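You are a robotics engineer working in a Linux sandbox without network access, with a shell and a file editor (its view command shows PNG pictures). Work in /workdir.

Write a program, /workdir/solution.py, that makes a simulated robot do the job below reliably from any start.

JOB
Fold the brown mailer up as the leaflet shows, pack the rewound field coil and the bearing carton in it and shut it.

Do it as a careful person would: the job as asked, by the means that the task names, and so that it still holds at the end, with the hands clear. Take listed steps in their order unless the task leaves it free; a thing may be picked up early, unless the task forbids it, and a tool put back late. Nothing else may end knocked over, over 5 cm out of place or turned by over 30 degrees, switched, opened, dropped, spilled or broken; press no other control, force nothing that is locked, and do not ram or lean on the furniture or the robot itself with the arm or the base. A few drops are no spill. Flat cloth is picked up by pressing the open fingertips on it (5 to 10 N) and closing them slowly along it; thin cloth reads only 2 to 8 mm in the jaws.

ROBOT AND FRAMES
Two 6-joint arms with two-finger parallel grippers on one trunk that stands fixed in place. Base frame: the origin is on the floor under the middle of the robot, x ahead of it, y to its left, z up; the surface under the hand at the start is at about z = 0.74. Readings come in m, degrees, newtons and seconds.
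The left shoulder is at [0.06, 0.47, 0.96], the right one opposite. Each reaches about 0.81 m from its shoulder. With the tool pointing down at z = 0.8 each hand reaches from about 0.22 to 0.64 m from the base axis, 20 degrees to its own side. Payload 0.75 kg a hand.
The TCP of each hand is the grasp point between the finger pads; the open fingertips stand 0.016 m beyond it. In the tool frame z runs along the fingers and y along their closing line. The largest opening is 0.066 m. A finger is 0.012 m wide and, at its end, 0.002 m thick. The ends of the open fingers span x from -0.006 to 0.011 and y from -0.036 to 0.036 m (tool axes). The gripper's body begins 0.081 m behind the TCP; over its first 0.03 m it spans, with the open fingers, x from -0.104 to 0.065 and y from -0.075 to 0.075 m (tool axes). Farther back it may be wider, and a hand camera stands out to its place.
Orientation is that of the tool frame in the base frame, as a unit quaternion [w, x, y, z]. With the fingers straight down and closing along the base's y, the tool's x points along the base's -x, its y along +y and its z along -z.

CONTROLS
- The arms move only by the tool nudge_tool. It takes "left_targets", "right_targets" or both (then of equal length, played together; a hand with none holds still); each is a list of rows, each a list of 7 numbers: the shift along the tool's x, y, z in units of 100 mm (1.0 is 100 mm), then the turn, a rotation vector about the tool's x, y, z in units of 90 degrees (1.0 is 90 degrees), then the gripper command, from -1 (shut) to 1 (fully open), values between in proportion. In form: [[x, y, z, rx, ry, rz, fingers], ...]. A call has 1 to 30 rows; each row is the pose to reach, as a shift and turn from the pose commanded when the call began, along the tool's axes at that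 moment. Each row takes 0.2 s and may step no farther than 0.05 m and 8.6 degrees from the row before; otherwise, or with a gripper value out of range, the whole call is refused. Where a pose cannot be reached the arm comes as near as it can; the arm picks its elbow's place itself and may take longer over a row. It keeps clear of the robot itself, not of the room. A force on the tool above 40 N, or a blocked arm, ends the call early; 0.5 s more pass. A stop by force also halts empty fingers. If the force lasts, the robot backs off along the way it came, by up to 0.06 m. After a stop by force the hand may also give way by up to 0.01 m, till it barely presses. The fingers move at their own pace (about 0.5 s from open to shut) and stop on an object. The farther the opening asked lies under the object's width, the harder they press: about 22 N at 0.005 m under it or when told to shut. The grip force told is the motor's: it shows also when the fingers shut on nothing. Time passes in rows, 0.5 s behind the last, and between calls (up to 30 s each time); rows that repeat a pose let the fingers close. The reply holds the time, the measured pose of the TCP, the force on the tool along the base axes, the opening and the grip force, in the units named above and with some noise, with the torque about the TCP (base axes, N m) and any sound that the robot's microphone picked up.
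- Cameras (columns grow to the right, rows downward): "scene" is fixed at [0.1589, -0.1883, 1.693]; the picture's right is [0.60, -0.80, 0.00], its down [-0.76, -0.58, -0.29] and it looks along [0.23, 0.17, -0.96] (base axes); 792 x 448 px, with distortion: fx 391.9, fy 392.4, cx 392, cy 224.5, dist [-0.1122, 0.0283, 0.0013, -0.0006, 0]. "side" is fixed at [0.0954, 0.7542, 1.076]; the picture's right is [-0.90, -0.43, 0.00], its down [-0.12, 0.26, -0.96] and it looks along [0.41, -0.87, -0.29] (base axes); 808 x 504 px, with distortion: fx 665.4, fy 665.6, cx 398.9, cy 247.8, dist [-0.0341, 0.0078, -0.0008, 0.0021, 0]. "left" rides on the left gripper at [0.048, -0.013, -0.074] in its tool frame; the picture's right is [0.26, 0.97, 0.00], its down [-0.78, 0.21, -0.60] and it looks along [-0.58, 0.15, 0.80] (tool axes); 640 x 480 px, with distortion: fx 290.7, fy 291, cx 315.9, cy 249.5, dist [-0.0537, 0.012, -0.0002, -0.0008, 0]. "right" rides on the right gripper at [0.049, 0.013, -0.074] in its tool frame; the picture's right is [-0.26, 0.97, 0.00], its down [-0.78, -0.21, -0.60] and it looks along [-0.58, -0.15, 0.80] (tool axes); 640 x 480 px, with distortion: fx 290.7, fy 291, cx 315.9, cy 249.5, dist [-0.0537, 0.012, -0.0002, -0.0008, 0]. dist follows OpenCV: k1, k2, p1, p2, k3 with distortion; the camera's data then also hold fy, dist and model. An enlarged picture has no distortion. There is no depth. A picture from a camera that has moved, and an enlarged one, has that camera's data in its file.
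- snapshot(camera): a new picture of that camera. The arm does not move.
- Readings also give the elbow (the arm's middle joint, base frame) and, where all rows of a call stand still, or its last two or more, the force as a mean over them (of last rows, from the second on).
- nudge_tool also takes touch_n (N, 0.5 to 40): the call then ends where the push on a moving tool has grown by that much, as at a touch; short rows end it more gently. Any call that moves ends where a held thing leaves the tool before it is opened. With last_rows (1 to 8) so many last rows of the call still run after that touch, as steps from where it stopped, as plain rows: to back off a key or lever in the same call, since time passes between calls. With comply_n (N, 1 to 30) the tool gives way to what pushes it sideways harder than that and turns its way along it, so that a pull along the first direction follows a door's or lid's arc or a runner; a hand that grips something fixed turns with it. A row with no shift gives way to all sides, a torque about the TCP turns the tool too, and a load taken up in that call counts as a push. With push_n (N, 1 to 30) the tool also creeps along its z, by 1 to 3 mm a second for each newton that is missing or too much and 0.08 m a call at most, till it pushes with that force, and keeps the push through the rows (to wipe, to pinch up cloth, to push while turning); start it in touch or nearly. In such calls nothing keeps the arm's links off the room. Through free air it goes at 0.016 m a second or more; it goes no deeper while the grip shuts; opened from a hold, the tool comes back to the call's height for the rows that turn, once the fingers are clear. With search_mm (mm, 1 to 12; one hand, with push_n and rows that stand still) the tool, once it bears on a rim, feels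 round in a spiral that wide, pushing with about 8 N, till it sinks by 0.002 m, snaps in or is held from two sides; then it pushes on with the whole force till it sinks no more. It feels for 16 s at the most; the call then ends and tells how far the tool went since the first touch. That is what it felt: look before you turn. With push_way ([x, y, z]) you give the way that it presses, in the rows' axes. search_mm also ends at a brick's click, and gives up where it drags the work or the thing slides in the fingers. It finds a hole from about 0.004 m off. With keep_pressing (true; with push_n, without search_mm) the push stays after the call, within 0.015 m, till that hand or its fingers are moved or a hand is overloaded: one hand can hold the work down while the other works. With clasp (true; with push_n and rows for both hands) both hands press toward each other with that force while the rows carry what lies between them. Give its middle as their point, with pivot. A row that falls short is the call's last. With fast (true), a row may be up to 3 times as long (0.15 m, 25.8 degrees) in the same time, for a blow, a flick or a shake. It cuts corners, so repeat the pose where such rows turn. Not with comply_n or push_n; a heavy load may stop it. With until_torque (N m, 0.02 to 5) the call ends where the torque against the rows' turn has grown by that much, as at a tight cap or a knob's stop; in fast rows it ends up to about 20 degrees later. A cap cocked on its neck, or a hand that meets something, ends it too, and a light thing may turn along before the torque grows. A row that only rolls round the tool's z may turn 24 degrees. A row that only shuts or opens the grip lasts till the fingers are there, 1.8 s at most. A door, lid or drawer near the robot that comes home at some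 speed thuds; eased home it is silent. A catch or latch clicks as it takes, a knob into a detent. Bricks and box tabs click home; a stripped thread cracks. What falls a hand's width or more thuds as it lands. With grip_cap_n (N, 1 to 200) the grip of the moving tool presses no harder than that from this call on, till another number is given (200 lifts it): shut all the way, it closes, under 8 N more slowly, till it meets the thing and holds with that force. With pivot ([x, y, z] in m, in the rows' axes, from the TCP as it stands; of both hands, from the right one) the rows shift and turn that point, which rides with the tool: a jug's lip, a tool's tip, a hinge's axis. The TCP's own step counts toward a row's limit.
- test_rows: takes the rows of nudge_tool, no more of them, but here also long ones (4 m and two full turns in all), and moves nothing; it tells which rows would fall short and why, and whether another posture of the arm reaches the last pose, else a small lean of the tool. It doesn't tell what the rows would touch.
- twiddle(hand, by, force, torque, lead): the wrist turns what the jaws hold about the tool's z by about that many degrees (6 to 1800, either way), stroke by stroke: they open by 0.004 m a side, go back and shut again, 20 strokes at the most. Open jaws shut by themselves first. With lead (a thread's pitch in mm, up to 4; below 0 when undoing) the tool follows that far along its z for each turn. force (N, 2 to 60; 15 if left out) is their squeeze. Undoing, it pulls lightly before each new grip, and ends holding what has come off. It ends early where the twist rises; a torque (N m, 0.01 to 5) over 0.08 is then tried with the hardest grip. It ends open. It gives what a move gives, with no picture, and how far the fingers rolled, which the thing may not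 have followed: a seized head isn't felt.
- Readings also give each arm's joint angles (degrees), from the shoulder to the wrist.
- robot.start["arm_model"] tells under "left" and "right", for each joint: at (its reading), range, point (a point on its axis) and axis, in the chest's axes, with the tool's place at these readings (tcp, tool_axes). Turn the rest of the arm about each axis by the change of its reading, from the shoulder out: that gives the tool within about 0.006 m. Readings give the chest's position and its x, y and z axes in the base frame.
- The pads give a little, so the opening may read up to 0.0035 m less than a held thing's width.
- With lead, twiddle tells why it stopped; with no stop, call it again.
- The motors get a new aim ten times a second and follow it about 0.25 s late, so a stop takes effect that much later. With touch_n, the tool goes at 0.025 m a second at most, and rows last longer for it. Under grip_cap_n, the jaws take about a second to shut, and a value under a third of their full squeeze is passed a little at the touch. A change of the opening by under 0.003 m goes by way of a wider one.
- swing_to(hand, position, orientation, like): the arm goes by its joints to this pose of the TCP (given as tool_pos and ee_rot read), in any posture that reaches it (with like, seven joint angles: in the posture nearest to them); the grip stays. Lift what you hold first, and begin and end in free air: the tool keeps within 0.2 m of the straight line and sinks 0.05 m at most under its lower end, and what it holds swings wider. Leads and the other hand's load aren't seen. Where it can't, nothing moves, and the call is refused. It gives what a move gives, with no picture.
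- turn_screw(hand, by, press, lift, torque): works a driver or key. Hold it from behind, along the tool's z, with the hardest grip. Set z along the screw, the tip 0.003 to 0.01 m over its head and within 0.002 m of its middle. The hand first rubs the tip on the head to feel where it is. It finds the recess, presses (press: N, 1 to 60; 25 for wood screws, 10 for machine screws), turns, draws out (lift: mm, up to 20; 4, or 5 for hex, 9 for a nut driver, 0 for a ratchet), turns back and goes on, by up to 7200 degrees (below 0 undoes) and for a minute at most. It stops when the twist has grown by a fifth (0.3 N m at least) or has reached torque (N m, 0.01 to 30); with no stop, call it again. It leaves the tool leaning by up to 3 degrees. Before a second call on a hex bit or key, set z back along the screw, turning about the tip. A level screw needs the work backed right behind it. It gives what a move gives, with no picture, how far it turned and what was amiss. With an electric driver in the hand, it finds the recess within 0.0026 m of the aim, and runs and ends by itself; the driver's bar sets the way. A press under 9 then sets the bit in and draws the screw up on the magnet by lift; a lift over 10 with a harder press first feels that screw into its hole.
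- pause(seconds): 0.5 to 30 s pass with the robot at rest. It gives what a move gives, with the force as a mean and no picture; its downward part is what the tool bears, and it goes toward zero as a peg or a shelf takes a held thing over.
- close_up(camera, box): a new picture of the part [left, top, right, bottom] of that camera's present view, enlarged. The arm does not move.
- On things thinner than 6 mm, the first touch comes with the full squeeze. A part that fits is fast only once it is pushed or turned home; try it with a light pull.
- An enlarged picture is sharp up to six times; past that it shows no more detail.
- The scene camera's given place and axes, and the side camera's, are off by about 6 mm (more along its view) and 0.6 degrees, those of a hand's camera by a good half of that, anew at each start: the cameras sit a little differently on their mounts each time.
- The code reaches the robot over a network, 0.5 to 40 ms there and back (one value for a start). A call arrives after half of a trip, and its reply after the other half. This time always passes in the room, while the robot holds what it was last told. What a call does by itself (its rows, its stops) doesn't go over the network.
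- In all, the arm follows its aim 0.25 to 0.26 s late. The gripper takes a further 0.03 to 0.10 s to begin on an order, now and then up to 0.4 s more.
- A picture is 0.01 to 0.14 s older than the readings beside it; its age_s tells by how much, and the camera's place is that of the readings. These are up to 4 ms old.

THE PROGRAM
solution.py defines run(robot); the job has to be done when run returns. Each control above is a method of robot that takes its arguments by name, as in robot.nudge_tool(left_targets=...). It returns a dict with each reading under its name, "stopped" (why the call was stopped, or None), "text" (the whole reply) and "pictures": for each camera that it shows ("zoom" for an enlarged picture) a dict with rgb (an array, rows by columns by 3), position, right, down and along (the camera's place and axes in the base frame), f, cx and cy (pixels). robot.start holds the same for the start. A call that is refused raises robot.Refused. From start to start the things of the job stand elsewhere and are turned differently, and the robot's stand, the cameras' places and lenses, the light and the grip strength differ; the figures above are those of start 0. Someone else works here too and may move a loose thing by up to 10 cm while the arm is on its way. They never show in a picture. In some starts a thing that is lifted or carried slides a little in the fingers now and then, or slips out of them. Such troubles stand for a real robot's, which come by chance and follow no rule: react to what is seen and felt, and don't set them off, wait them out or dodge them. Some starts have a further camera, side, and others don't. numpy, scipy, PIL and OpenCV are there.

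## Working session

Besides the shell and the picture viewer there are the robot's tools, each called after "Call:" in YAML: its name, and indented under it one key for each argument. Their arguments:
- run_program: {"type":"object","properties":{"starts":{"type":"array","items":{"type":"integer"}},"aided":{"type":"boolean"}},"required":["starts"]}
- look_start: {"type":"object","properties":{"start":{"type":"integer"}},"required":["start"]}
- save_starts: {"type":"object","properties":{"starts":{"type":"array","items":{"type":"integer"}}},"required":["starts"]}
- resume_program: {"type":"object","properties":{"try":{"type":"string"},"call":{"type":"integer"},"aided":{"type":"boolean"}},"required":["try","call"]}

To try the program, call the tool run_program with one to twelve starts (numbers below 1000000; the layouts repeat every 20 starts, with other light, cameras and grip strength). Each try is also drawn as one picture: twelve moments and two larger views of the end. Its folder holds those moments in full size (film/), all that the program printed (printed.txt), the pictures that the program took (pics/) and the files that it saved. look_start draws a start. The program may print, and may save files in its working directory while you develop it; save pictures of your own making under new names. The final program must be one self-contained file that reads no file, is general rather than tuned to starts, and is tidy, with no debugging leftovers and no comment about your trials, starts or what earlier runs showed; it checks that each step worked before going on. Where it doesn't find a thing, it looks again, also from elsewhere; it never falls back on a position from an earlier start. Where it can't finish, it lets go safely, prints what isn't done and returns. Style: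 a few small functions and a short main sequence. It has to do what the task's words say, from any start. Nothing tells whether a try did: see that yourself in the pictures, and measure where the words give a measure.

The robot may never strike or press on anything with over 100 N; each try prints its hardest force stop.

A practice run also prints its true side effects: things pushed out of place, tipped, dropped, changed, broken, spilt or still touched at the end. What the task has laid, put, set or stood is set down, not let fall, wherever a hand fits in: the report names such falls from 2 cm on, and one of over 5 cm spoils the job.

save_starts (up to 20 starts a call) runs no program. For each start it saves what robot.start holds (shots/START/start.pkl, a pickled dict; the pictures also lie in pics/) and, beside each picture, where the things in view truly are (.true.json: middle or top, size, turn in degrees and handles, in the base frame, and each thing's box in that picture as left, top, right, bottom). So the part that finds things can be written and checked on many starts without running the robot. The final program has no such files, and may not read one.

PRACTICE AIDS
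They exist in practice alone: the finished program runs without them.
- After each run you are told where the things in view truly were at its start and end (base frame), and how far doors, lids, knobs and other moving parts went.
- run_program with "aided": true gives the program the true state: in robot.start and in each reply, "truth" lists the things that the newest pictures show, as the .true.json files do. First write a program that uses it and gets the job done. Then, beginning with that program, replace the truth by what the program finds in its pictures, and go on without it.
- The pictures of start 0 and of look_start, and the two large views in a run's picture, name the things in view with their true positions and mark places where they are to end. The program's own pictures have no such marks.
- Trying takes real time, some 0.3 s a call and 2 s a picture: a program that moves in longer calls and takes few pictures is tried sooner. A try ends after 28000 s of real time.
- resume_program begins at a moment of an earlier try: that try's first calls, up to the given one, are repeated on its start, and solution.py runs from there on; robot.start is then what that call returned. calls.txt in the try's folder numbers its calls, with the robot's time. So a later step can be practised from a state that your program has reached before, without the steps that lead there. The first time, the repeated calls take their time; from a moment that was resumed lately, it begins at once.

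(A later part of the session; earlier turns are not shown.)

View /workdir/runs/058_start30489/film.png

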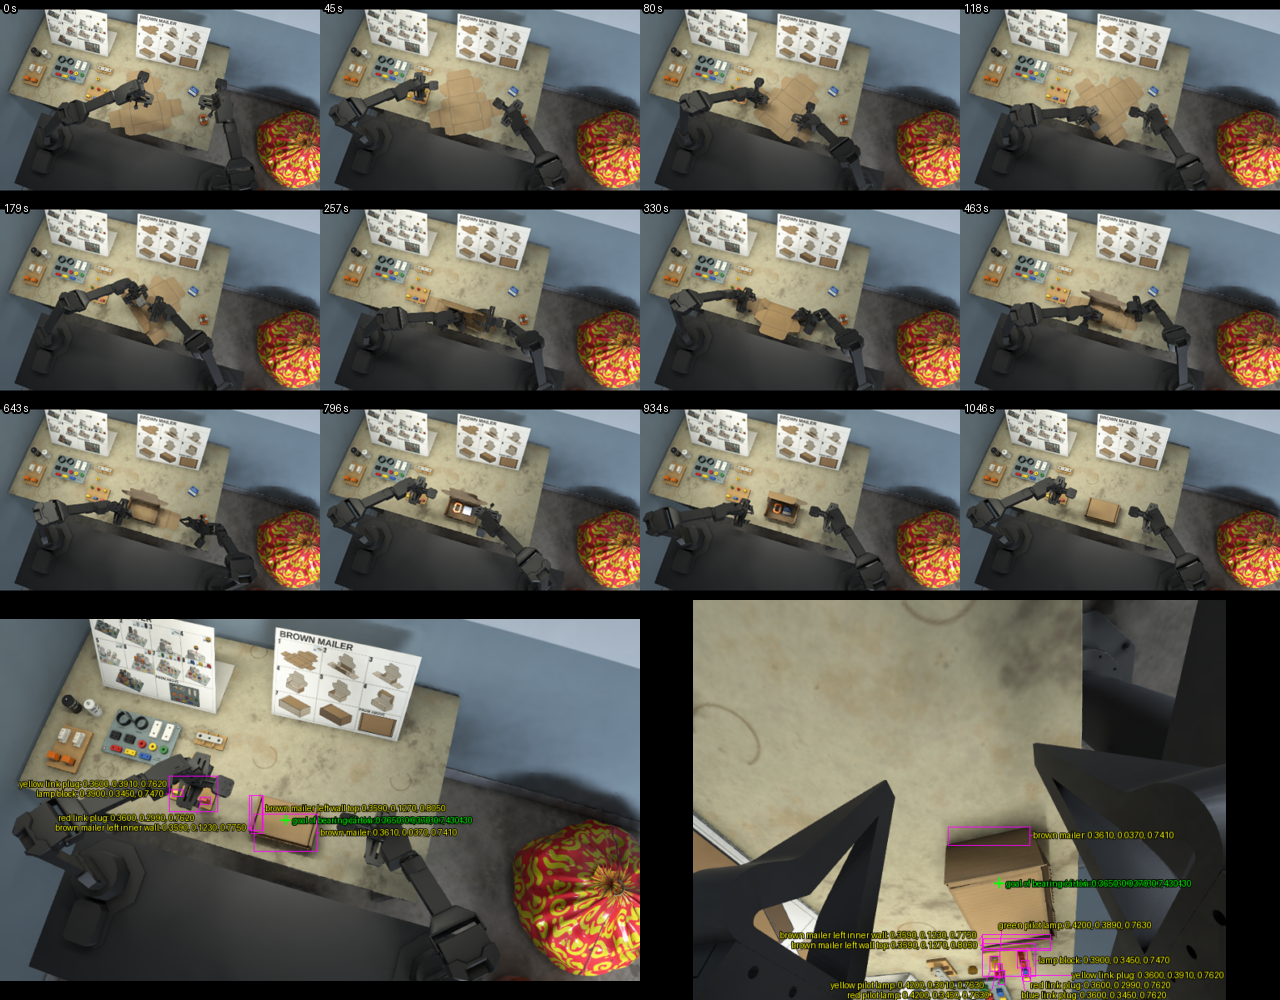

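Call:
run_program:
  starts: [41100,52221,63343,74465,85586,96717,107838,218959,330071,441192,552304,663427]
  aided: false

```text
start 41100: the program ran to its end; ended at 1144 s after 644 calls; force stops 0; side effects: none; picture: runs/059_start41100/film.png
truly, at the start (base frame, m): brown mailer middle [0.349, 0.038, 0.741], turned -70.0 degrees; rewound field coil middle [0.471, -0.202, 0.748], turned -18.0 degrees; brown mailer inside top [0.353, 0.039, 0.743], turned -70.0 degrees; bearing carton middle [0.356, -0.248, 0.748], turned -115.0 degrees; brown mailer right inner wall middle [0.417, -0.144, 0.741], turned to 0.0 degrees (shut 90.0, open 0.0); brown mailer right wall top middle [0.405, -0.112, 0.741], turned to 0.0 degrees (shut 90.0, open 0.0); brown mailer right front ear middle [0.308, -0.1, 0.741], turned to -0.0 degrees (shut 90.0, open 0.0); brown mailer right outer wall middle [0.393, -0.08, 0.741], turned to -0.0 degrees (shut 90.0, open 0.0); brown mailer front wall middle [0.267, 0.007, 0.741], turned to 0.0 degrees (shut 90.0, open 0.0); brown mailer left front ear middle [0.228, 0.115, 0.741], turned to -0.0 degrees (shut 90.0, open 0.0); brown mailer right back ear middle [0.47, -0.04, 0.741], turned to 0.0 degrees (shut 90.0, open 0.0); brown mailer left outer wall middle [0.306, 0.155, 0.741], turned to -0.0 degrees (shut 90.0, open 0.0); brown mailer left wall top middle [0.294, 0.188, 0.741], turned to 0.0 degrees (shut 90.0, open 0.0); brown mailer back wall middle [0.432, 0.068, 0.741], turned to -0.0 degrees (shut 90.0, open 0.0); brown mailer left back ear middle [0.391, 0.176, 0.741], turned to 0.0 degrees (shut 90.0, open 0.0); brown mailer left inner wall middle [0.282, 0.22, 0.741], turned to 0.0 degrees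 (shut 90.0, open 0.0)
truly, at the end (base frame, m): brown mailer middle [0.345, 0.041, 0.741], turned -86.0 degrees; rewound field coil middle [0.355, 0.077, 0.751], turned 2.0 degrees; brown mailer inside top [0.349, 0.042, 0.743], turned -86.0 degrees; bearing carton middle [0.359, 0.015, 0.751], turned -177.0 degrees; yellow pilot lamp middle [0.37, 0.351, 0.763], turned -90.0 degrees; red link plug middle [0.31, 0.349, 0.762], turned -90.0 degrees; brown mailer left wall top middle [0.339, 0.131, 0.805], turned to 84.0 degrees (shut 90.0, open 0.0); brown mailer left outer wall middle [0.339, 0.135, 0.773], turned to 89.6 degrees (shut 90.0, open 0.0); red pilot lamp middle [0.37, 0.395, 0.763], turned -90.0 degrees; brown mailer left back ear middle [0.37, 0.133, 0.771], turned to 89.5 degrees (shut 90.0, open 0.0); brown mailer left inner wall middle [0.34, 0.128, 0.774], turned to 95.3 degrees (shut 90.0, open 0.0); blue link plug middle [0.31, 0.395, 0.762], turned -90.0 degrees; brown mailer left lid wing middle [0.341, 0.123, 0.779], turned to 91.2 degrees (shut 90.0, open 0.0); brown mailer left front ear middle [0.304, 0.129, 0.774], turned to 89.7 degrees (shut 90.0, open 0.0); lamp block middle [0.34, 0.395, 0.747], turned -90.0 degrees; brown mailer right wall top middle [0.351, -0.049, 0.805], turned to 81.6 degrees (shut 90.0, open 0.0)
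truly, parts that move: brown mailer right inner wall turns from 90 (shut) to 0 (open) degrees: 0 at the start, -0.1 to 108.8 on the way, 97.7 at the end; brown mailer right wall top turns from 90 (shut) to 0 (open) degrees: 0 at the start, 0 to 98.3 on the way, 81.6 at the end; brown mailer right front ear turns from 90 (shut) to 0 (open) degrees: -0 at the start, -25.3 to 149 on the way, 89.5 at the end; brown mailer right outer wall turns from 90 (shut) to 0 (open) degrees: -0 at the start, -0 to 90.4 on the way, 89.6 at the end; brown mailer front wall turns from 90 (shut) to 0 (open) degrees: 0 at the start, 0 to 145.6 on the way, 83.4 at the end; brown mailer left front ear turns from 90 (shut) to 0 (open) degrees: -0 at the start, -25.3 to 150.2 on the way, 89.7 at the end; brown mailer right back ear turns from 90 (shut) to 0 (open) degrees: 0 at the start, -35.9 to 148.9 on the way, 89.5 at the end; brown mailer left outer wall turns from 90 (shut) to 0 (open) degrees: -0 at the start, -0.1 to 90.7 on the way, 89.6 at the end

start 52221: the program ran to its end; ended at 1027 s after 576 calls; force stops 0; side effects: none; picture: runs/059_start52221/film.png
truly, at the start (base frame, m): brown mailer middle [0.311, 0.044, 0.741], turned -75.0 degrees; rewound field coil middle [0.356, -0.258, 0.748], turned 170.0 degrees; brown mailer inside top [0.315, 0.045, 0.743], turned -75.0 degrees; bearing carton middle [0.528, -0.261, 0.748], turned -93.0 degrees; brown mailer right inner wall middle [0.361, -0.143, 0.741], turned to 0.0 degrees (shut 90.0, open 0.0); brown mailer right wall top middle [0.352, -0.11, 0.741], turned to 0.0 degrees (shut 90.0, open 0.0); brown mailer front wall middle [0.226, 0.022, 0.741], turned to 0.0 degrees (shut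 90.0, open 0.0); brown mailer right outer wall middle [0.343, -0.076, 0.741], turned to -0.0 degrees (shut 90.0, open 0.0); brown mailer left outer wall middle [0.279, 0.165, 0.741], turned to -0.0 degrees (shut 90.0, open 0.0); brown mailer back wall middle [0.396, 0.067, 0.741], turned to -0.0 degrees (shut 90.0, open 0.0); brown mailer left front ear middle [0.197, 0.133, 0.741], turned to -0.0 degrees (shut 90.0, open 0.0); brown mailer right front ear middle [0.257, -0.089, 0.741], turned to -0.0 degrees (shut 90.0, open 0.0); brown mailer right back ear middle [0.424, -0.044, 0.741], turned to 0.0 degrees (shut 90.0, open 0.0); brown mailer left wall top middle [0.27, 0.199, 0.741], turned to 0.0 degrees (shut 90.0, open 0.0); brown mailer left back ear middle [0.365, 0.178, 0.741], turned to 0.0 degrees (shut 90.0, open 0.0); brown mailer left inner wall middle [0.261, 0.232, 0.741], turned to 0.0 degrees (shut 90.0, open 0.0)
truly, at the end (base frame, m): brown mailer middle [0.346, 0.043, 0.741], turned -88.0 degrees; rewound field coil middle [0.351, 0.079, 0.751], turned 2.0 degrees; brown mailer inside top [0.35, 0.043, 0.743], turned -88.0 degrees; bearing carton middle [0.353, 0.014, 0.751], turned -88.0 degrees; yellow pilot lamp middle [0.37, 0.351, 0.763], turned -90.0 degrees; red link plug middle [0.31, 0.349, 0.762], turned -90.0 degrees; brown mailer left wall top middle [0.343, 0.133, 0.805], turned to 81.5 degrees (shut 90.0, open 0.0); brown mailer left outer wall middle [0.343, 0.137, 0.773], turned to 89.6 degrees (shut 90.0, open 0.0); brown mailer left inner wall middle [0.343, 0.129, 0.775], turned to 97.8 degrees (shut 90.0, open 0.0); brown mailer left lid wing middle [0.345, 0.125, 0.779], turned to 90.2 degrees (shut 90.0, open 0.0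); brown mailer left back ear middle [0.374, 0.134, 0.771], turned to 89.5 degrees (shut 90.0, open 0.0); brown mailer left front ear middle [0.308, 0.132, 0.774], turned to 89.5 degrees (shut 90.0, open 0.0); red pilot lamp middle [0.37, 0.395, 0.763], turned -90.0 degrees; blue link plug middle [0.31, 0.395, 0.762], turned -90.0 degrees; lamp block middle [0.34, 0.395, 0.747], turned -90.0 degrees; brown mailer right wall top middle [0.348, -0.047, 0.805], turned to 84.9 degrees (shut 90.0, open 0.0)
truly, parts that move: brown mailer right inner wall turns from 90 (shut) to 0 (open) degrees: 0 at the start, -0.1 to 108 on the way, 94.4 at the end; brown mailer right wall top turns from 90 (shut) to 0 (open) degrees: 0 at the start, 0 to 99.4 on the way, 84.9 at the end; brown mailer front wall turns from 90 (shut) to 0 (open) degrees: 0 at the start, 0 to 145.6 on the way, 83.5 at the end; brown mailer right outer wall turns from 90 (shut) to 0 (open) degrees: -0 at the start, -0 to 90.4 on the way, 89.6 at the end; brown mailer left outer wall turns from 90 (shut) to 0 (open) degrees: -0 at the start, -0 to 90.5 on the way, 89.6 at the end; brown mailer back wall turns from 90 (shut) to 0 (open) degrees: -0 at the start, -0 to 148.1 on the way, 91.1 at the end; brown mailer left front ear turns from 90 (shut) to 0 (open) degrees: -0 at the start, -25.3 to 149.4 on the way, 89.5 at the end; brown mailer right front ear turns from 90 (shut) to 0 (open) degrees: -0 at the start, -25.3 to 148.6 on the way, 89.8 at the end

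start 63343: the program ran to its end; ended at 1095 s after 619 calls; force stops 0; side effects: none; picture: runs/059_start63343/film.png
truly, at the start (base frame, m): brown mailer middle [0.322, 0.032, 0.741], turned -98.0 degrees; rewound field coil middle [0.31, -0.239, 0.748], turned 51.0 degrees; brown mailer inside top [0.326, 0.032, 0.743], turned -98.0 degrees; bearing carton middle [0.452, -0.216, 0.748], turned -142.0 degrees; brown mailer left outer wall middle [0.339, 0.156, 0.741], turned to -0.0 degrees (shut 90.0, open 0.0); brown mailer back wall middle [0.41, 0.02, 0.741], turned to -0.0 degrees (shut 90.0, open 0.0); brown mailer left back ear middle [0.423, 0.135, 0.741], turned to 0.0 degrees (shut 90.0, open 0.0); brown mailer left wall top middle [0.344, 0.191, 0.741], turned to 0.0 degrees (shut 90.0, open 0.0); brown mailer front wall middle [0.235, 0.044, 0.741], turned to 0.0 degrees (shut 90.0, open 0.0); brown mailer left front ear middle [0.252, 0.158, 0.741], turned to -0.0 degrees (shut 90.0, open 0.0); brown mailer left inner wall middle [0.348, 0.225, 0.741], turned to 0.0 degrees (shut 90.0, open 0.0); brown mailer right inner wall middle [0.296, -0.16, 0.741], turned to 0.0 degrees (shut 90.0, open 0.0); brown mailer right wall top middle [0.301, -0.126, 0.741], turned to 0.0 degrees (shut 90.0, open 0.0); brown mailer left lid wing middle [0.51, 0.113, 0.741], turned to 0.0 degrees (shut 90.0, open 0.0); brown mailer lid middle [0.495, 0.009, 0.741], turned to -0.0 degrees (shut 90.0, open 0.0); brown mailer right outer wall middle [0.305, -0.092, 0.741], turned to -0.0 degrees (shut 90.0, open 0.0)
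truly, at the end (base frame, m): brown mailer middle [0.347, 0.043, 0.741], turned -88.0 degrees; rewound field coil middle [0.353, 0.077, 0.751], turned -176.0 degrees; brown mailer inside top [0.351, 0.043, 0.743], turned -88.0 degrees; bearing carton middle [0.352, 0.013, 0.751], turned 91.0 degrees; brown mailer left wall top middle [0.344, 0.133, 0.805], turned to 84.2 degrees (shut 90.0, open 0.0); brown mailer left outer wall middle [0.343, 0.136, 0.773], turned to 89.6 degrees (shut 90.0, open 0.0); brown mailer left inner wall middle [0.344, 0.129, 0.774], turned to 95.1 degrees (shut 90.0, open 0.0); brown mailer left back ear middle [0.374, 0.134, 0.771], turned to 89.5 degrees (shut 90.0, open 0.0); yellow pilot lamp middle [0.32, 0.401, 0.763], turned -90.0 degrees; brown mailer left lid wing middle [0.345, 0.124, 0.779], turned to 92.2 degrees (shut 90.0, open 0.0); brown mailer left front ear middle [0.309, 0.131, 0.774], turned to 89.7 degrees (shut 90.0, open 0.0); red link plug middle [0.26, 0.399, 0.762], turned -90.0 degrees; brown mailer right wall top middle [0.35, -0.048, 0.805], turned to 81.9 degrees (shut 90.0, open 0.0); brown mailer right outer wall middle [0.35, -0.051, 0.773], turned to 89.6 degrees (shut 90.0, open 0.0); red pilot lamp middle [0.32, 0.445, 0.763], turned -90.0 degrees; brown mailer right front ear middle [0.315, -0.049, 0.774], turned to 89.5 degrees (shut 90.0, open 0.0)
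truly, parts that move: brown mailer left outer wall turns from 90 (shut) to 0 (open) degrees: -0 at the start, -0.1 to 90.4 on the way, 89.6 at the end; brown mailer back wall turns from 90 (shut) to 0 (open) degrees: -0 at the start, -0 to 134.3 on the way, 91.1 at the end; brown mailer left back ear turns from 90 (shut) to 0 (open) degrees: 0 at the start, -30.5 to 146.7 on the way, 89.5 at the end; brown mailer left wall top turns from 90 (shut) to 0 (open) degrees: 0 at the start, -0.4 to 99.1 on the way, 84.2 at the end; brown mailer front wall turns from 90 (shut) to 0 (open) degrees: 0 at the start, 0 to 146 on the way, 83.5 at the end; brown mailer left front ear turns from 90 (shut) to 0 (open) degrees: -0 at the start, -26.7 to 151.6 on the way, 89.7 at the end; brown mailer left inner wall turns from 90 (shut) to 0 (open) degrees: 0 at the start, 0 to 110.6 on the way, 95.1 at the end; brown mailer right inner wall turns from 90 (shut) to 0 (open) degrees: 0 at the start, 0 to 109.7 on the way, 97.4 at the end

start 74465: the program ran to its end; ended at 1038 s after 560 calls; force stops 0; side effects: none; picture: runs/059_start74465/film.png
truly, at the start (base frame, m): brown mailer middle [0.261, 0.075, 0.741], turned -74.0 degrees; rewound field coil middle [0.477, -0.209, 0.748], turned -117.0 degrees; brown mailer inside top [0.265, 0.076, 0.743], turned -74.0 degrees; bearing carton middle [0.218, -0.255, 0.748], turned 61.0 degrees; brown mailer right inner wall middle [0.313, -0.112, 0.741], turned to 0.0 degrees (shut 90.0, open 0.0); brown mailer right wall top middle [0.304, -0.079, 0.741], turned to 0.0 degrees (shut 90.0, open 0.0); brown mailer back wall middle [0.346, 0.099, 0.741], turned to -0.0 degrees (shut 90.0, open 0.0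); brown mailer right outer wall middle [0.295, -0.045, 0.741], turned to -0.0 degrees (shut 90.0, open 0.0); brown mailer lid middle [0.429, 0.122, 0.741], turned to -0.0 degrees (shut 90.0, open 0.0); brown mailer right back ear middle [0.375, -0.012, 0.741], turned to 0.0 degrees (shut 90.0, open 0.0); brown mailer left back ear middle [0.313, 0.209, 0.741], turned to 0.0 degrees (shut 90.0, open 0.0); brown mailer right lid wing middle [0.458, 0.021, 0.741], turned to 0.0 degrees (shut 90.0, open 0.0); brown mailer left lid wing middle [0.401, 0.224, 0.741], turned to 0.0 degrees (shut 90.0, open 0.0); brown mailer right front ear middle [0.208, -0.059, 0.741], turned to -0.0 degrees (shut 90.0, open 0.0); brown mailer left outer wall middle [0.227, 0.195, 0.741], turned to -0.0 degrees (shut 90.0, open 0.0); brown mailer tuck flap middle [0.508, 0.144, 0.741], turned to -0.0 degrees (shut 90.0, open 0.0)
truly, at the end (base frame, m): brown mailer middle [0.357, 0.033, 0.741], turned -88.0 degrees; rewound field coil middle [0.369, 0.07, 0.751], turned -179.0 degrees; brown mailer inside top [0.361, 0.033, 0.743], turned -88.0 degrees; bearing carton middle [0.365, 0.005, 0.751], turned -89.0 degrees; yellow pilot lamp middle [0.32, 0.351, 0.763], turned -90.0 degrees; brown mailer left wall top middle [0.354, 0.123, 0.805], turned to 83.0 degrees (shut 90.0, open 0.0); red link plug middle [0.26, 0.349, 0.762], turned -90.0 degrees; red pilot lamp middle [0.32, 0.395, 0.763], turned -90.0 degrees; brown mailer left outer wall middle [0.354, 0.127, 0.773], turned to 89.6 degrees (shut 90.0, open 0.0); brown mailer left inner wall middle [0.355, 0.119, 0.774], turned to 96.3 degrees (shut 90.0, open 0.0); brown mailer left back ear middle [0.385, 0.124, 0.771], turned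 to 89.5 degrees (shut 90.0, open 0.0); brown mailer left lid wing middle [0.356, 0.114, 0.779], turned to 92.9 degrees (shut 90.0, open 0.0); brown mailer left front ear middle [0.319, 0.122, 0.774], turned to 89.6 degrees (shut 90.0, open 0.0); brown mailer right wall top middle [0.36, -0.057, 0.805], turned to 82.3 degrees (shut 90.0, open 0.0); blue link plug middle [0.26, 0.395, 0.762], turned -90.0 degrees; lamp block middle [0.29, 0.395, 0.747], turned -90.0 degrees
truly, parts that move: brown mailer right inner wall turns from 90 (shut) to 0 (open) degrees: 0 at the start, 0 to 109.7 on the way, 97 at the end; brown mailer right wall top turns from 90 (shut) to 0 (open) degrees: 0 at the start, 0 to 98.8 on the way, 82.3 at the end; brown mailer back wall turns from 90 (shut) to 0 (open) degrees: -0 at the start, -0 to 135.2 on the way, 91.2 at the end; brown mailer right outer wall turns from 90 (shut) to 0 (open) degrees: -0 at the start, -0 to 90.4 on the way, 89.6 at the end; brown mailer lid turns from 90 (shut) to 0 (open) degrees: -0 at the start, -2.7 to 91.2 on the way, 91.2 at the end; brown mailer right back ear turns from 90 (shut) to 0 (open) degrees: 0 at the start, -28 to 148.3 on the way, 89.5 at the end; brown mailer left back ear turns from 90 (shut) to 0 (open) degrees: 0 at the start, -28 to 148.6 on the way, 89.5 at the end; brown mailer right lid wing turns from 90 (shut) to 0 (open) degrees: 0 at the start, 0 to 172 on the way, 97.8 at the end

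start 85586: the program ran to its end; ended at 1014 s after 565 calls; force stops 0; side effects: none; picture: runs/059_start85586/film.png
truly, at the start (base frame, m): brown mailer middle [0.332, 0.026, 0.741], turned -101.0 degrees; rewound field coil middle [0.389, -0.285, 0.748], turned -169.0 degrees; brown mailer inside top [0.336, 0.025, 0.743], turned -101.0 degrees; bearing carton middle [0.453, -0.202, 0.748], turned 5.0 degrees; brown mailer front wall middle [0.246, 0.043, 0.741], turned to 0.0 degrees (shut 90.0, open 0.0); brown mailer right inner wall middle [0.294, -0.164, 0.741], turned to 0.0 degrees (shut 90.0, open 0.0); brown mailer left front ear middle [0.269, 0.156, 0.741], turned to -0.0 degrees (shut 90.0, open 0.0); brown mailer right wall top middle [0.301, -0.131, 0.741], turned to 0.0 degrees (shut 90.0, open 0.0); brown mailer left outer wall middle [0.356, 0.149, 0.741], turned to -0.0 degrees (shut 90.0, open 0.0); brown mailer right back ear middle [0.394, -0.104, 0.741], turned to 0.0 degrees (shut 90.0, open 0.0); brown mailer right outer wall middle [0.308, -0.097, 0.741], turned to -0.0 degrees (shut 90.0, open 0.0); brown mailer right front ear middle [0.224, -0.07, 0.741], turned to -0.0 degrees (shut 90.0, open 0.0); brown mailer back wall middle [0.418, 0.009, 0.741], turned to -0.0 degrees (shut 90.0, open 0.0); brown mailer left wall top middle [0.363, 0.183, 0.741], turned to 0.0 degrees (shut 90.0, open 0.0); brown mailer left back ear middle [0.439, 0.122, 0.741], turned to 0.0 degrees (shut 90.0, open 0.0); brown mailer left inner wall middle [0.369, 0.216, 0.741], turned to 0.0 degrees (shut 90.0, open 0.0)
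truly, at the end (base frame, m): brown mailer middle [0.342, 0.041, 0.741], turned -85.0 degrees; rewound field coil middle [0.348, 0.077, 0.751], turned 6.0 degrees; brown mailer inside top [0.346, 0.041, 0.743], turned -85.0 degrees; bearing carton middle [0.354, 0.012, 0.751], turned 5.0 degrees; yellow pilot lamp middle [0.32, 0.351, 0.763], turned -90.0 degrees; brown mailer left wall top middle [0.334, 0.131, 0.804], turned to 92.6 degrees (shut 90.0, open 0.0); red link plug middle [0.26, 0.349, 0.762], turned -90.0 degrees; red pilot lamp middle [0.32, 0.395, 0.763], turned -90.0 degrees; brown mailer left outer wall middle [0.334, 0.134, 0.773], turned to 89.6 degrees (shut 90.0, open 0.0); brown mailer left back ear middle [0.365, 0.134, 0.771], turned to 89.5 degrees (shut 90.0, open 0.0); brown mailer left inner wall middle [0.334, 0.127, 0.773], turned to 86.8 degrees (shut 90.0, open 0.0); brown mailer left lid wing middle [0.336, 0.122, 0.779], turned to 92.5 degrees (shut 90.0, open 0.0); blue link plug middle [0.26, 0.395, 0.762], turned -90.0 degrees; brown mailer left front ear middle [0.3, 0.128, 0.774], turned to 89.5 degrees (shut 90.0, open 0.0); lamp block middle [0.29, 0.395, 0.747], turned -90.0 degrees; brown mailer right wall top middle [0.351, -0.049, 0.805], turned to 87.3 degrees (shut 90.0, open 0.0)
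truly, parts that move: brown mailer front wall turns from 90 (shut) to 0 (open) degrees: 0 at the start, 0 to 145.1 on the way, 84.5 at the end; brown mailer right inner wall turns from 90 (shut) to 0 (open) degrees: 0 at the start, 0 to 109.5 on the way, 92 at the end; brown mailer left front ear turns from 90 (shut) to 0 (open) degrees: -0 at the start, -24.1 to 149.9 on the way, 89.5 at the end; brown mailer right wall top turns from 90 (shut) to 0 (open) degrees: 0 at the start, 0 to 98.1 on the way, 87.3 at the end; brown mailer left outer wall turns from 90 (shut) to 0 (open) degrees: -0 at the start, -0 to 91.1 on the way, 89.6 at the end; brown mailer right back ear turns from 90 (shut) to 0 (open) degrees: 0 at the start, -27.8 to 145.3 on the way, 89.5 at the end; brown mailer right outer wall turns from 90 (shut) to 0 (open) degrees: -0 at the start, -0 to 90.4 on the way, 89.6 at the end; brown mailer right front ear turns from 90 (shut) to 0 (open) degrees: -0 at the start, -24.1 to 148.7 on the way, 89.5 at the end

start 96717: the program ran to its end; ended at 1023 s after 553 calls; force stops 0; side effects: none; picture: runs/059_start96717/film.png
truly, at the start (base frame, m): brown mailer middle [0.341, 0.041, 0.741], turned -99.0 degrees; rewound field coil middle [0.321, -0.257, 0.748], turned 3.0 degrees; brown mailer inside top [0.345, 0.04, 0.743], turned -99.0 degrees; bearing carton middle [0.431, -0.251, 0.748], turned 37.0 degrees; brown mailer right inner wall middle [0.312, -0.151, 0.741], turned to 0.0 degrees (shut 90.0, open 0.0); brown mailer right wall top middle [0.317, -0.117, 0.741], turned to 0.0 degrees (shut 90.0, open 0.0); brown mailer right back ear middle [0.409, -0.086, 0.741], turned to 0.0 degrees (shut 90.0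, open 0.0); brown mailer right outer wall middle [0.322, -0.083, 0.741], turned to -0.0 degrees (shut 90.0, open 0.0); brown mailer right lid wing middle [0.498, -0.089, 0.741], turned to 0.0 degrees (shut 90.0, open 0.0); brown mailer front wall middle [0.254, 0.054, 0.741], turned to 0.0 degrees (shut 90.0, open 0.0); brown mailer left front ear middle [0.272, 0.167, 0.741], turned to -0.0 degrees (shut 90.0, open 0.0); brown mailer right front ear middle [0.238, -0.06, 0.741], turned to -0.0 degrees (shut 90.0, open 0.0); brown mailer left outer wall middle [0.359, 0.164, 0.741], turned to -0.0 degrees (shut 90.0, open 0.0); brown mailer back wall middle [0.428, 0.028, 0.741], turned to -0.0 degrees (shut 90.0, open 0.0); brown mailer left wall top middle [0.364, 0.199, 0.741], turned to 0.0 degrees (shut 90.0, open 0.0); brown mailer left back ear middle [0.443, 0.142, 0.741], turned to 0.0 degrees (shut 90.0, open 0.0)
truly, at the end (base frame, m): brown mailer middle [0.353, 0.035, 0.741], turned -87.0 degrees; rewound field coil middle [0.359, 0.07, 0.751], turned -176.0 degrees; brown mailer inside top [0.357, 0.035, 0.743], turned -87.0 degrees; bearing carton middle [0.361, 0.007, 0.751], turned -86.0 degrees; yellow pilot lamp middle [0.37, 0.351, 0.763], turned -90.0 degrees; red link plug middle [0.31, 0.349, 0.762], turned -90.0 degrees; brown mailer left wall top middle [0.349, 0.125, 0.804], turned to 93.0 degrees (shut 90.0, open 0.0); red pilot lamp middle [0.37, 0.395, 0.763], turned -90.0 degrees; brown mailer left outer wall middle [0.348, 0.128, 0.773], turned to 89.6 degrees (shut 90.0, open 0.0); blue link plug middle [0.31, 0.395, 0.762], turned -90.0 degrees; brown mailer left back ear middle [0.379, 0.126, 0.771], turned to 89.5 degrees (shut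 90.0, open 0.0); brown mailer left inner wall middle [0.349, 0.121, 0.773], turned to 86.3 degrees (shut 90.0, open 0.0); brown mailer left lid wing middle [0.35, 0.116, 0.779], turned to 92.6 degrees (shut 90.0, open 0.0); brown mailer left front ear middle [0.314, 0.123, 0.774], turned to 89.5 degrees (shut 90.0, open 0.0); lamp block middle [0.34, 0.395, 0.747], turned -90.0 degrees; brown mailer right wall top middle [0.357, -0.055, 0.805], turned to 88.0 degrees (shut 90.0, open 0.0)
truly, parts that move: brown mailer right inner wall turns from 90 (shut) to 0 (open) degrees: 0 at the start, 0 to 110.5 on the way, 91.3 at the end; brown mailer right wall top turns from 90 (shut) to 0 (open) degrees: 0 at the start, 0 to 99.7 on the way, 88 at the end; brown mailer right back ear turns from 90 (shut) to 0 (open) degrees: 0 at the start, -29.6 to 146.3 on the way, 89.5 at the end; brown mailer right outer wall turns from 90 (shut) to 0 (open) degrees: -0 at the start, -0 to 90.5 on the way, 89.6 at the end; brown mailer right lid wing turns from 90 (shut) to 0 (open) degrees: 0 at the start, 0 to 172 on the way, 98.2 at the end; brown mailer front wall turns from 90 (shut) to 0 (open) degrees: 0 at the start, 0 to 145.5 on the way, 84.6 at the end; brown mailer left front ear turns from 90 (shut) to 0 (open) degrees: -0 at the start, -25.2 to 148.5 on the way, 89.5 at the end; brown mailer right front ear turns from 90 (shut) to 0 (open) degrees: -0 at the start, -25.2 to 148.7 on the way, 89.5 at the end

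start 107838: the program ran to its end; ended at 864 s after 486 calls; force stops 0; side effects: none; picture: runs/059_start107838/film.png
truly, at the start (base frame, m): brown mailer middle [0.321, 0.079, 0.741], turned -106.0 degrees; rewound field coil middle [0.536, -0.235, 0.748], turned 105.0 degrees; brown mailer inside top [0.325, 0.078, 0.743], turned -106.0 degrees; bearing carton middle [0.399, -0.268, 0.748], turned -93.0 degrees; brown mailer front wall middle [0.237, 0.104, 0.741], turned to 0.0 degrees (shut 90.0, open 0.0); brown mailer right front ear middle [0.206, -0.007, 0.741], turned to -0.0 degrees (shut 90.0, open 0.0); brown mailer right outer wall middle [0.287, -0.041, 0.741], turned to -0.0 degrees (shut 90.0, open 0.0); brown mailer back wall middle [0.406, 0.055, 0.741], turned to -0.0 degrees (shut 90.0, open 0.0); brown mailer right wall top middle [0.277, -0.074, 0.741], turned to 0.0 degrees (shut 90.0, open 0.0); brown mailer left front ear middle [0.27, 0.214, 0.741], turned to -0.0 degrees (shut 90.0, open 0.0); brown mailer left outer wall middle [0.356, 0.199, 0.741], turned to -0.0 degrees (shut 90.0, open 0.0); brown mailer right back ear middle [0.373, -0.055, 0.741], turned to 0.0 degrees (shut 90.0, open 0.0); brown mailer right inner wall middle [0.267, -0.107, 0.741], turned to 0.0 degrees (shut 90.0, open 0.0); brown mailer left wall top middle [0.366, 0.233, 0.741], turned to 0.0 degrees (shut 90.0, open 0.0); brown mailer left back ear middle [0.437, 0.165, 0.741], turned to 0.0 degrees (shut 90.0, open 0.0); brown mailer right lid wing middle [0.46, -0.071, 0.741], turned to 0.0 degrees (shut 90.0, open 0.0)
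truly, at the end (base frame, m): brown mailer middle [0.346, 0.049, 0.741], turned -88.0 degrees; rewound field coil middle [0.536, -0.235, 0.748], turned 105.0 degrees; brown mailer inside top [0.35, 0.05, 0.743], turned -88.0 degrees; bearing carton middle [0.399, -0.268, 0.748], turned -93.0 degrees; brown mailer left lid wing middle [0.405, 0.156, 0.86], turned to 6.3 degrees (shut 90.0, open 0.0); brown mailer left wall top middle [0.342, 0.184, 0.793], turned to 39.2 degrees (shut 90.0, open 0.0); brown mailer left inner wall middle [0.343, 0.155, 0.807], turned to 70.8 degrees (shut 90.0, open 0.0); yellow pilot lamp middle [0.37, 0.351, 0.763], turned -90.0 degrees; red link plug middle [0.31, 0.349, 0.762], turned -90.0 degrees; brown mailer left outer wall middle [0.343, 0.163, 0.765], turned to 49.2 degrees (shut 90.0, open 0.0); brown mailer right inner wall middle [0.352, -0.145, 0.744], turned to 0.9 degrees (shut 90.0, open 0.0); red pilot lamp middle [0.37, 0.395, 0.763], turned -90.0 degrees; blue link plug middle [0.31, 0.395, 0.762], turned -90.0 degrees; brown mailer right lid wing middle [0.414, -0.054, 0.86], turned to 0.2 degrees (shut 90.0, open 0.0); brown mailer left back ear middle [0.377, 0.141, 0.773], turned to 89.6 degrees (shut 90.0, open 0.0); brown mailer left front ear middle [0.311, 0.139, 0.773], turned to 88.5 degrees (shut 90.0, open 0.0)
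truly, parts that move: brown mailer front wall turns from 90 (shut) to 0 (open) degrees: 0 at the start, 0 to 145.8 on the way, 87.2 at the end; brown mailer right front ear turns from 90 (shut) to 0 (open) degrees: -0 at the start, -26 to 147.5 on the way, 87.4 at the end; brown mailer right outer wall turns from 90 (shut) to 0 (open) degrees: -0 at the start, -0 to 5.1 on the way, 0.6 at the end; brown mailer back wall turns from 90 (shut) to 0 (open) degrees: -0 at the start, -0 to 134.6 on the way, 86 at the end; brown mailer right wall top turns from 90 (shut) to 0 (open) degrees: 0 at the start, 0 to 2.1 on the way, 0.9 at the end; brown mailer left front ear turns from 90 (shut) to 0 (open) degrees: -0 at the start, -26 to 148.8 on the way, 88.5 at the end; brown mailer left outer wall turns from 90 (shut) to 0 (open) degrees: -0 at the start, -0.1 to 90.6 on the way, 49.2 at the end; brown mailer right back ear turns from 90 (shut) to 0 (open) degrees: 0 at the start, -42.7 to 152.3 on the way, 90.2 at the end
Given up: could not roll the left wall in. Not done: roll the left wall in, roll the right wall in, pack the rewound field coil, pack the bearing carton, fold the tuck, fold the left wing, fold the right wing, shut the lid.

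start 218959: the program ran to its end; ended at 1034 s after 575 calls; force stops 0; side effects: none; picture: runs/059_start218959/film.png
truly, at the start (base frame, m): brown mailer middle [0.312, 0.057, 0.741], turned -112.0 degrees; rewound field coil middle [0.274, -0.252, 0.748], turned -120.0 degrees; brown mailer inside top [0.316, 0.056, 0.743], turned -112.0 degrees; bearing carton middle [0.387, -0.237, 0.748], turned -105.0 degrees; brown mailer front wall middle [0.231, 0.09, 0.741], turned to 0.0 degrees (shut 90.0, open 0.0); brown mailer left front ear middle [0.275, 0.196, 0.741], turned to -0.0 degrees (shut 90.0, open 0.0); brown mailer back wall middle [0.394, 0.024, 0.741], turned to -0.0 degrees (shut 90.0, open 0.0); brown mailer left outer wall middle [0.359, 0.173, 0.741], turned to -0.0 degrees (shut 90.0, open 0.0); brown mailer right front ear middle [0.189, -0.017, 0.741], turned to -0.0 degrees (shut 90.0, open 0.0); brown mailer right outer wall middle [0.265, -0.059, 0.741], turned to -0.0 degrees (shut 90.0, open 0.0); brown mailer right back ear middle [0.349, -0.082, 0.741], turned to 0.0 degrees (shut 90.0, open 0.0); brown mailer right lid wing middle [0.435, -0.106, 0.741], turned to 0.0 degrees (shut 90.0, open 0.0); brown mailer right inner wall middle [0.239, -0.123, 0.741], turned to 0.0 degrees (shut 90.0, open 0.0); brown mailer left wall top middle [0.373, 0.205, 0.741], turned to 0.0 degrees (shut 90.0, open 0.0); brown mailer left back ear middle [0.436, 0.131, 0.741], turned to 0.0 degrees (shut 90.0, open 0.0); brown mailer right wall top middle [0.252, -0.091, 0.741], turned to 0.0 degrees (shut 90.0, open 0.0)
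truly, at the end (base frame, m): brown mailer middle [0.35, 0.033, 0.741], turned -89.0 degrees; rewound field coil middle [0.359, 0.066, 0.751], turned 0.0 degrees; brown mailer inside top [0.354, 0.033, 0.743], turned -89.0 degrees; bearing carton middle [0.359, 0.004, 0.751], turned -179.0 degrees; yellow pilot lamp middle [0.37, 0.351, 0.763], turned -90.0 degrees; red link plug middle [0.31, 0.349, 0.762], turned -90.0 degrees; brown mailer left wall top middle [0.348, 0.123, 0.805], turned to 80.2 degrees (shut 90.0, open 0.0); red pilot lamp middle [0.37, 0.395, 0.763], turned -90.0 degrees; blue link plug middle [0.31, 0.395, 0.762], turned -90.0 degrees; brown mailer left outer wall middle [0.348, 0.127, 0.773], turned to 89.6 degrees (shut 90.0, open 0.0); brown mailer left inner wall middle [0.348, 0.12, 0.775], turned to 99.1 degrees (shut 90.0, open 0.0); brown mailer left back ear middle [0.379, 0.124, 0.771], turned to 89.5 degrees (shut 90.0, open 0.0); brown mailer left front ear middle [0.313, 0.122, 0.774], turned to 89.7 degrees (shut 90.0, open 0.0); brown mailer left lid wing middle [0.349, 0.114, 0.779], turned to 93.3 degrees (shut 90.0, open 0.0); brown mailer right wall top middle [0.352, -0.057, 0.805], turned to 81.5 degrees (shut 90.0, open 0.0); lamp block middle [0.34, 0.395, 0.747], turned -90.0 degrees
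truly, parts that move: brown mailer front wall turns from 90 (shut) to 0 (open) degrees: 0 at the start, 0 to 144.6 on the way, 83.2 at the end; brown mailer left front ear turns from 90 (shut) to 0 (open) degrees: -0 at the start, -22.6 to 148.5 on the way, 89.7 at the end; brown mailer back wall turns from 90 (shut) to 0 (open) degrees: -0 at the start, -0 to 134.6 on the way, 91.2 at the end; brown mailer left outer wall turns from 90 (shut) to 0 (open) degrees: -0 at the start, -0 to 90.5 on the way, 89.6 at the end; brown mailer right front ear turns from 90 (shut) to 0 (open) degrees: -0 at the start, -22.6 to 148.2 on the way, 89.9 at the end; brown mailer right outer wall turns from 90 (shut) to 0 (open) degrees: -0 at the start, -0 to 90.4 on the way, 89.6 at the end; brown mailer right back ear turns from 90 (shut) to 0 (open) degrees: 0 at the start, -27.8 to 149.1 on the way, 89.5 at the end; brown mailer right lid wing turns from 90 (shut) to 0 (open) degrees: 0 at the start, 0 to 172 on the way, 98 at the end

start 330071: the program ran to its end; ended at 1114 s after 616 calls; force stops 0; side effects: none; picture: runs/059_start330071/film.png
truly, at the start (base frame, m): brown mailer middle [0.326, 0.068, 0.741], turned -72.0 degrees; rewound field coil middle [0.378, -0.264, 0.748], turned 74.0 degrees; brown mailer inside top [0.33, 0.069, 0.743], turned -72.0 degrees; bearing carton middle [0.498, -0.265, 0.748], turned -146.0 degrees; brown mailer right inner wall middle [0.385, -0.117, 0.741], turned to 0.0 degrees (shut 90.0, open 0.0); brown mailer right wall top middle [0.375, -0.084, 0.741], turned to 0.0 degrees (shut 90.0, open 0.0); brown mailer front wall middle [0.243, 0.041, 0.741], turned to 0.0 degrees (shut 90.0, open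 0.0); brown mailer right outer wall middle [0.364, -0.051, 0.741], turned to -0.0 degrees (shut 90.0, open 0.0); brown mailer right front ear middle [0.279, -0.068, 0.741], turned to -0.0 degrees (shut 90.0, open 0.0); brown mailer left front ear middle [0.209, 0.151, 0.741], turned to -0.0 degrees (shut 90.0, open 0.0); brown mailer back wall middle [0.41, 0.095, 0.741], turned to -0.0 degrees (shut 90.0, open 0.0); brown mailer left outer wall middle [0.288, 0.187, 0.741], turned to -0.0 degrees (shut 90.0, open 0.0); brown mailer right back ear middle [0.444, -0.015, 0.741], turned to 0.0 degrees (shut 90.0, open 0.0); brown mailer left wall top middle [0.277, 0.22, 0.741], turned to 0.0 degrees (shut 90.0, open 0.0); brown mailer left back ear middle [0.374, 0.204, 0.741], turned to 0.0 degrees (shut 90.0, open 0.0); brown mailer left inner wall middle [0.267, 0.253, 0.741], turned to 0.0 degrees (shut 90.0, open 0.0)
truly, at the end (base frame, m): brown mailer middle [0.346, 0.041, 0.741], turned -86.0 degrees; rewound field coil middle [0.354, 0.076, 0.751], turned 3.0 degrees; brown mailer inside top [0.35, 0.041, 0.743], turned -86.0 degrees; bearing carton middle [0.357, 0.014, 0.751], turned -85.0 degrees; yellow pilot lamp middle [0.37, 0.351, 0.763], turned -90.0 degrees; red link plug middle [0.31, 0.349, 0.762], turned -90.0 degrees; brown mailer left wall top middle [0.34, 0.131, 0.805], turned to 81.2 degrees (shut 90.0, open 0.0); red pilot lamp middle [0.37, 0.395, 0.763], turned -90.0 degrees; brown mailer left outer wall middle [0.34, 0.134, 0.773], turned to 89.6 degrees (shut 90.0, open 0.0); blue link plug middle [0.31, 0.395, 0.762], turned -90.0 degrees; brown mailer left back ear middle [0.371, 0.133, 0.771], turned to 89.5 degrees (shut 90.0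, open 0.0); brown mailer left inner wall middle [0.341, 0.127, 0.775], turned to 98.1 degrees (shut 90.0, open 0.0); brown mailer left lid wing middle [0.342, 0.123, 0.779], turned to 90.0 degrees (shut 90.0, open 0.0); brown mailer left front ear middle [0.306, 0.129, 0.774], turned to 89.5 degrees (shut 90.0, open 0.0); lamp block middle [0.34, 0.395, 0.747], turned -90.0 degrees; brown mailer right wall top middle [0.352, -0.049, 0.804], turned to 93.5 degrees (shut 90.0, open 0.0)
truly, parts that move: brown mailer right inner wall turns from 90 (shut) to 0 (open) degrees: 0 at the start, -0.1 to 107.4 on the way, 85.8 at the end; brown mailer right wall top turns from 90 (shut) to 0 (open) degrees: 0 at the start, 0 to 99.4 on the way, 93.5 at the end; brown mailer front wall turns from 90 (shut) to 0 (open) degrees: 0 at the start, 0 to 143.4 on the way, 84.8 at the end; brown mailer right outer wall turns from 90 (shut) to 0 (open) degrees: -0 at the start, -0 to 90.4 on the way, 89.6 at the end; brown mailer right front ear turns from 90 (shut) to 0 (open) degrees: -0 at the start, -19.5 to 147.7 on the way, 89.5 at the end; brown mailer left front ear turns from 90 (shut) to 0 (open) degrees: -0 at the start, -19.5 to 148.4 on the way, 89.5 at the end; brown mailer back wall turns from 90 (shut) to 0 (open) degrees: -0 at the start, -0 to 148.9 on the way, 91.2 at the end; brown mailer left outer wall turns from 90 (shut) to 0 (open) degrees: -0 at the start, -0 to 90.8 on the way, 89.6 at the end

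start 441192: the program ran to its end; ended at 1226 s after 686 calls; force stops 0; side effects: none; picture: runs/059_start441192/film.png
truly, at the start (base frame, m): brown mailer middle [0.325, 0.065, 0.741], turned -58.0 degrees; rewound field coil middle [0.327, -0.199, 0.748], turned -5.0 degrees; brown mailer inside top [0.329, 0.067, 0.743], turned -58.0 degrees; bearing carton middle [0.461, -0.206, 0.748], turned 80.0 degrees; brown mailer right inner wall middle [0.429, -0.099, 0.741], turned to 0.0 degrees (shut 90.0, open 0.0); brown mailer right wall top middle [0.411, -0.07, 0.741], turned to 0.0 degrees (shut 90.0, open 0.0); brown mailer right front ear middle [0.313, -0.079, 0.741], turned to -0.0 degrees (shut 90.0, open 0.0); brown mailer right outer wall middle [0.392, -0.041, 0.741], turned to -0.0 degrees (shut 90.0, open 0.0); brown mailer front wall middle [0.251, 0.018, 0.741], turned to 0.0 degrees (shut 90.0, open 0.0); brown mailer right back ear middle [0.46, 0.014, 0.741], turned to 0.0 degrees (shut 90.0, open 0.0); brown mailer left front ear middle [0.191, 0.116, 0.741], turned to -0.0 degrees (shut 90.0, open 0.0); brown mailer left outer wall middle [0.259, 0.171, 0.741], turned to -0.0 degrees (shut 90.0, open 0.0); brown mailer back wall middle [0.4, 0.112, 0.741], turned to -0.0 degrees (shut 90.0, open 0.0); brown mailer left wall top middle [0.24, 0.2, 0.741], turned to 0.0 degrees (shut 90.0, open 0.0); brown mailer left back ear middle [0.337, 0.208, 0.741], turned to 0.0 degrees (shut 90.0, open 0.0); brown mailer left inner wall middle [0.222, 0.229, 0.741], turned to 0.0 degrees (shut 90.0, open 0.0)
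truly, at the end (base frame, m): brown mailer middle [0.346, 0.034, 0.741], turned -87.0 degrees; rewound field coil middle [0.355, 0.07, 0.751], turned -179.0 degrees; brown mailer inside top [0.35, 0.034, 0.743], turned -87.0 degrees; bearing carton middle [0.356, 0.007, 0.751], turned 93.0 degrees; brown mailer left wall top middle [0.341, 0.124, 0.805], turned to 82.4 degrees (shut 90.0, open 0.0); brown mailer left outer wall middle [0.341, 0.127, 0.773], turned to 89.6 degrees (shut 90.0, open 0.0); brown mailer left back ear middle [0.372, 0.125, 0.771], turned to 89.5 degrees (shut 90.0, open 0.0); brown mailer left inner wall middle [0.341, 0.12, 0.774], turned to 96.8 degrees (shut 90.0, open 0.0); yellow pilot lamp middle [0.32, 0.401, 0.763], turned -90.0 degrees; brown mailer left lid wing middle [0.343, 0.115, 0.779], turned to 92.6 degrees (shut 90.0, open 0.0); brown mailer left front ear middle [0.307, 0.122, 0.774], turned to 89.5 degrees (shut 90.0, open 0.0); brown mailer right wall top middle [0.35, -0.056, 0.804], turned to 92.6 degrees (shut 90.0, open 0.0); red link plug middle [0.26, 0.399, 0.762], turned -90.0 degrees; brown mailer right outer wall middle [0.35, -0.06, 0.773], turned to 89.6 degrees (shut 90.0, open 0.0); brown mailer right front ear middle [0.316, -0.058, 0.774], turned to 89.5 degrees (shut 90.0, open 0.0); brown mailer right inner wall middle [0.35, -0.052, 0.773], turned to 86.7 degrees (shut 90.0, open 0.0)
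truly, parts that move: brown mailer right inner wall turns from 90 (shut) to 0 (open) degrees: 0 at the start, -0.1 to 108.2 on the way, 86.7 at the end; brown mailer right wall top turns from 90 (shut) to 0 (open) degrees: 0 at the start, 0 to 99.6 on the way, 92.6 at the end; brown mailer right front ear turns from 90 (shut) to 0 (open) degrees: -0 at the start, -23.6 to 146.9 on the way, 89.5 at the end; brown mailer right outer wall turns from 90 (shut) to 0 (open) degrees: -0 at the start, -0.1 to 90.4 on the way, 89.6 at the end; brown mailer front wall turns from 90 (shut) to 0 (open) degrees: 0 at the start, 0 to 144.9 on the way, 84.6 at the end; brown mailer right back ear turns from 90 (shut) to 0 (open) degrees: 0 at the start, -28.3 to 152.5 on the way, 89.6 at the end; brown mailer left front ear turns from 90 (shut) to 0 (open) degrees: -0 at the start, -23.6 to 149.6 on the way, 89.5 at the end; brown mailer left outer wall turns from 90 (shut) to 0 (open) degrees: -0 at the start, -0 to 90.6 on the way, 89.6 at the end

start 552304: the program ran to its end; ended at 1049 s after 571 calls; force stops 0; side effects: none; picture: runs/059_start552304/film.png
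truly, at the start (base frame, m): brown mailer middle [0.412, 0.117, 0.741], turned -58.0 degrees; rewound field coil middle [0.37, -0.232, 0.748], turned -41.0 degrees; brown mailer inside top [0.416, 0.119, 0.743], turned -58.0 degrees; bearing carton middle [0.576, -0.221, 0.748], turned 27.0 degrees; brown mailer front wall middle [0.338, 0.07, 0.741], turned to 0.0 degrees (shut 90.0, open 0.0); brown mailer back wall middle [0.487, 0.164, 0.741], turned to -0.0 degrees (shut 90.0, open 0.0); brown mailer left outer wall middle [0.346, 0.223, 0.741], turned to -0.0 degrees (shut 90.0, open 0.0); brown mailer left front ear middle [0.278, 0.168, 0.741], turned to -0.0 degrees (shut 90.0, open 0.0); brown mailer left back ear middle [0.424, 0.261, 0.741], turned to 0.0 degrees (shut 90.0, open 0.0); brown mailer left wall top middle [0.327, 0.252, 0.741], turned to 0.0 degrees (shut 90.0, open 0.0); brown mailer right outer wall middle [0.479, 0.012, 0.741], turned to -0.0 degrees (shut 90.0, open 0.0); brown mailer right front ear middle [0.401, -0.026, 0.741], turned to -0.0 degrees (shut 90.0, open 0.0); brown mailer left inner wall middle [0.309, 0.281, 0.741], turned to 0.0 degrees (shut 90.0, open 0.0); brown mailer right back ear middle [0.547, 0.066, 0.741], turned to 0.0 degrees (shut 90.0, open 0.0); brown mailer lid middle [0.56, 0.211, 0.741], turned to -0.0 degrees (shut 90.0, open 0.0); brown mailer right wall top middle [0.498, -0.018, 0.741], turned to 0.0 degrees (shut 90.0, open 0.0)
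truly, at the end (base frame, m): brown mailer middle [0.35, 0.042, 0.741], turned -88.0 degrees; rewound field coil middle [0.357, 0.075, 0.751], turned -177.0 degrees; brown mailer inside top [0.354, 0.042, 0.743], turned -88.0 degrees; bearing carton middle [0.36, 0.014, 0.751], turned 92.0 degrees; brown mailer left wall top middle [0.347, 0.132, 0.805], turned to 81.2 degrees (shut 90.0, open 0.0); brown mailer left outer wall middle [0.347, 0.136, 0.773], turned to 89.6 degrees (shut 90.0, open 0.0); brown mailer left inner wall middle [0.347, 0.129, 0.775], turned to 98.1 degrees (shut 90.0, open 0.0); brown mailer left back ear middle [0.378, 0.133, 0.771], turned to 89.5 degrees (shut 90.0, open 0.0); brown mailer left lid wing middle [0.349, 0.123, 0.779], turned to 93.4 degrees (shut 90.0, open 0.0); red link plug middle [0.36, 0.399, 0.762], turned -90.0 degrees; brown mailer left front ear middle [0.312, 0.131, 0.774], turned to 89.5 degrees (shut 90.0, open 0.0); yellow pilot lamp middle [0.42, 0.401, 0.763], turned -90.0 degrees; brown mailer right wall top middle [0.353, -0.048, 0.805], turned to 84.2 degrees (shut 90.0, open 0.0); brown mailer right outer wall middle [0.354, -0.051, 0.773], turned to 89.6 degrees (shut 90.0, open 0.0); brown mailer right front ear middle [0.318, -0.049, 0.774], turned to 89.6 degrees (shut 90.0, open 0.0); blue link plug middle [0.36, 0.445, 0.762], turned -90.0 degrees
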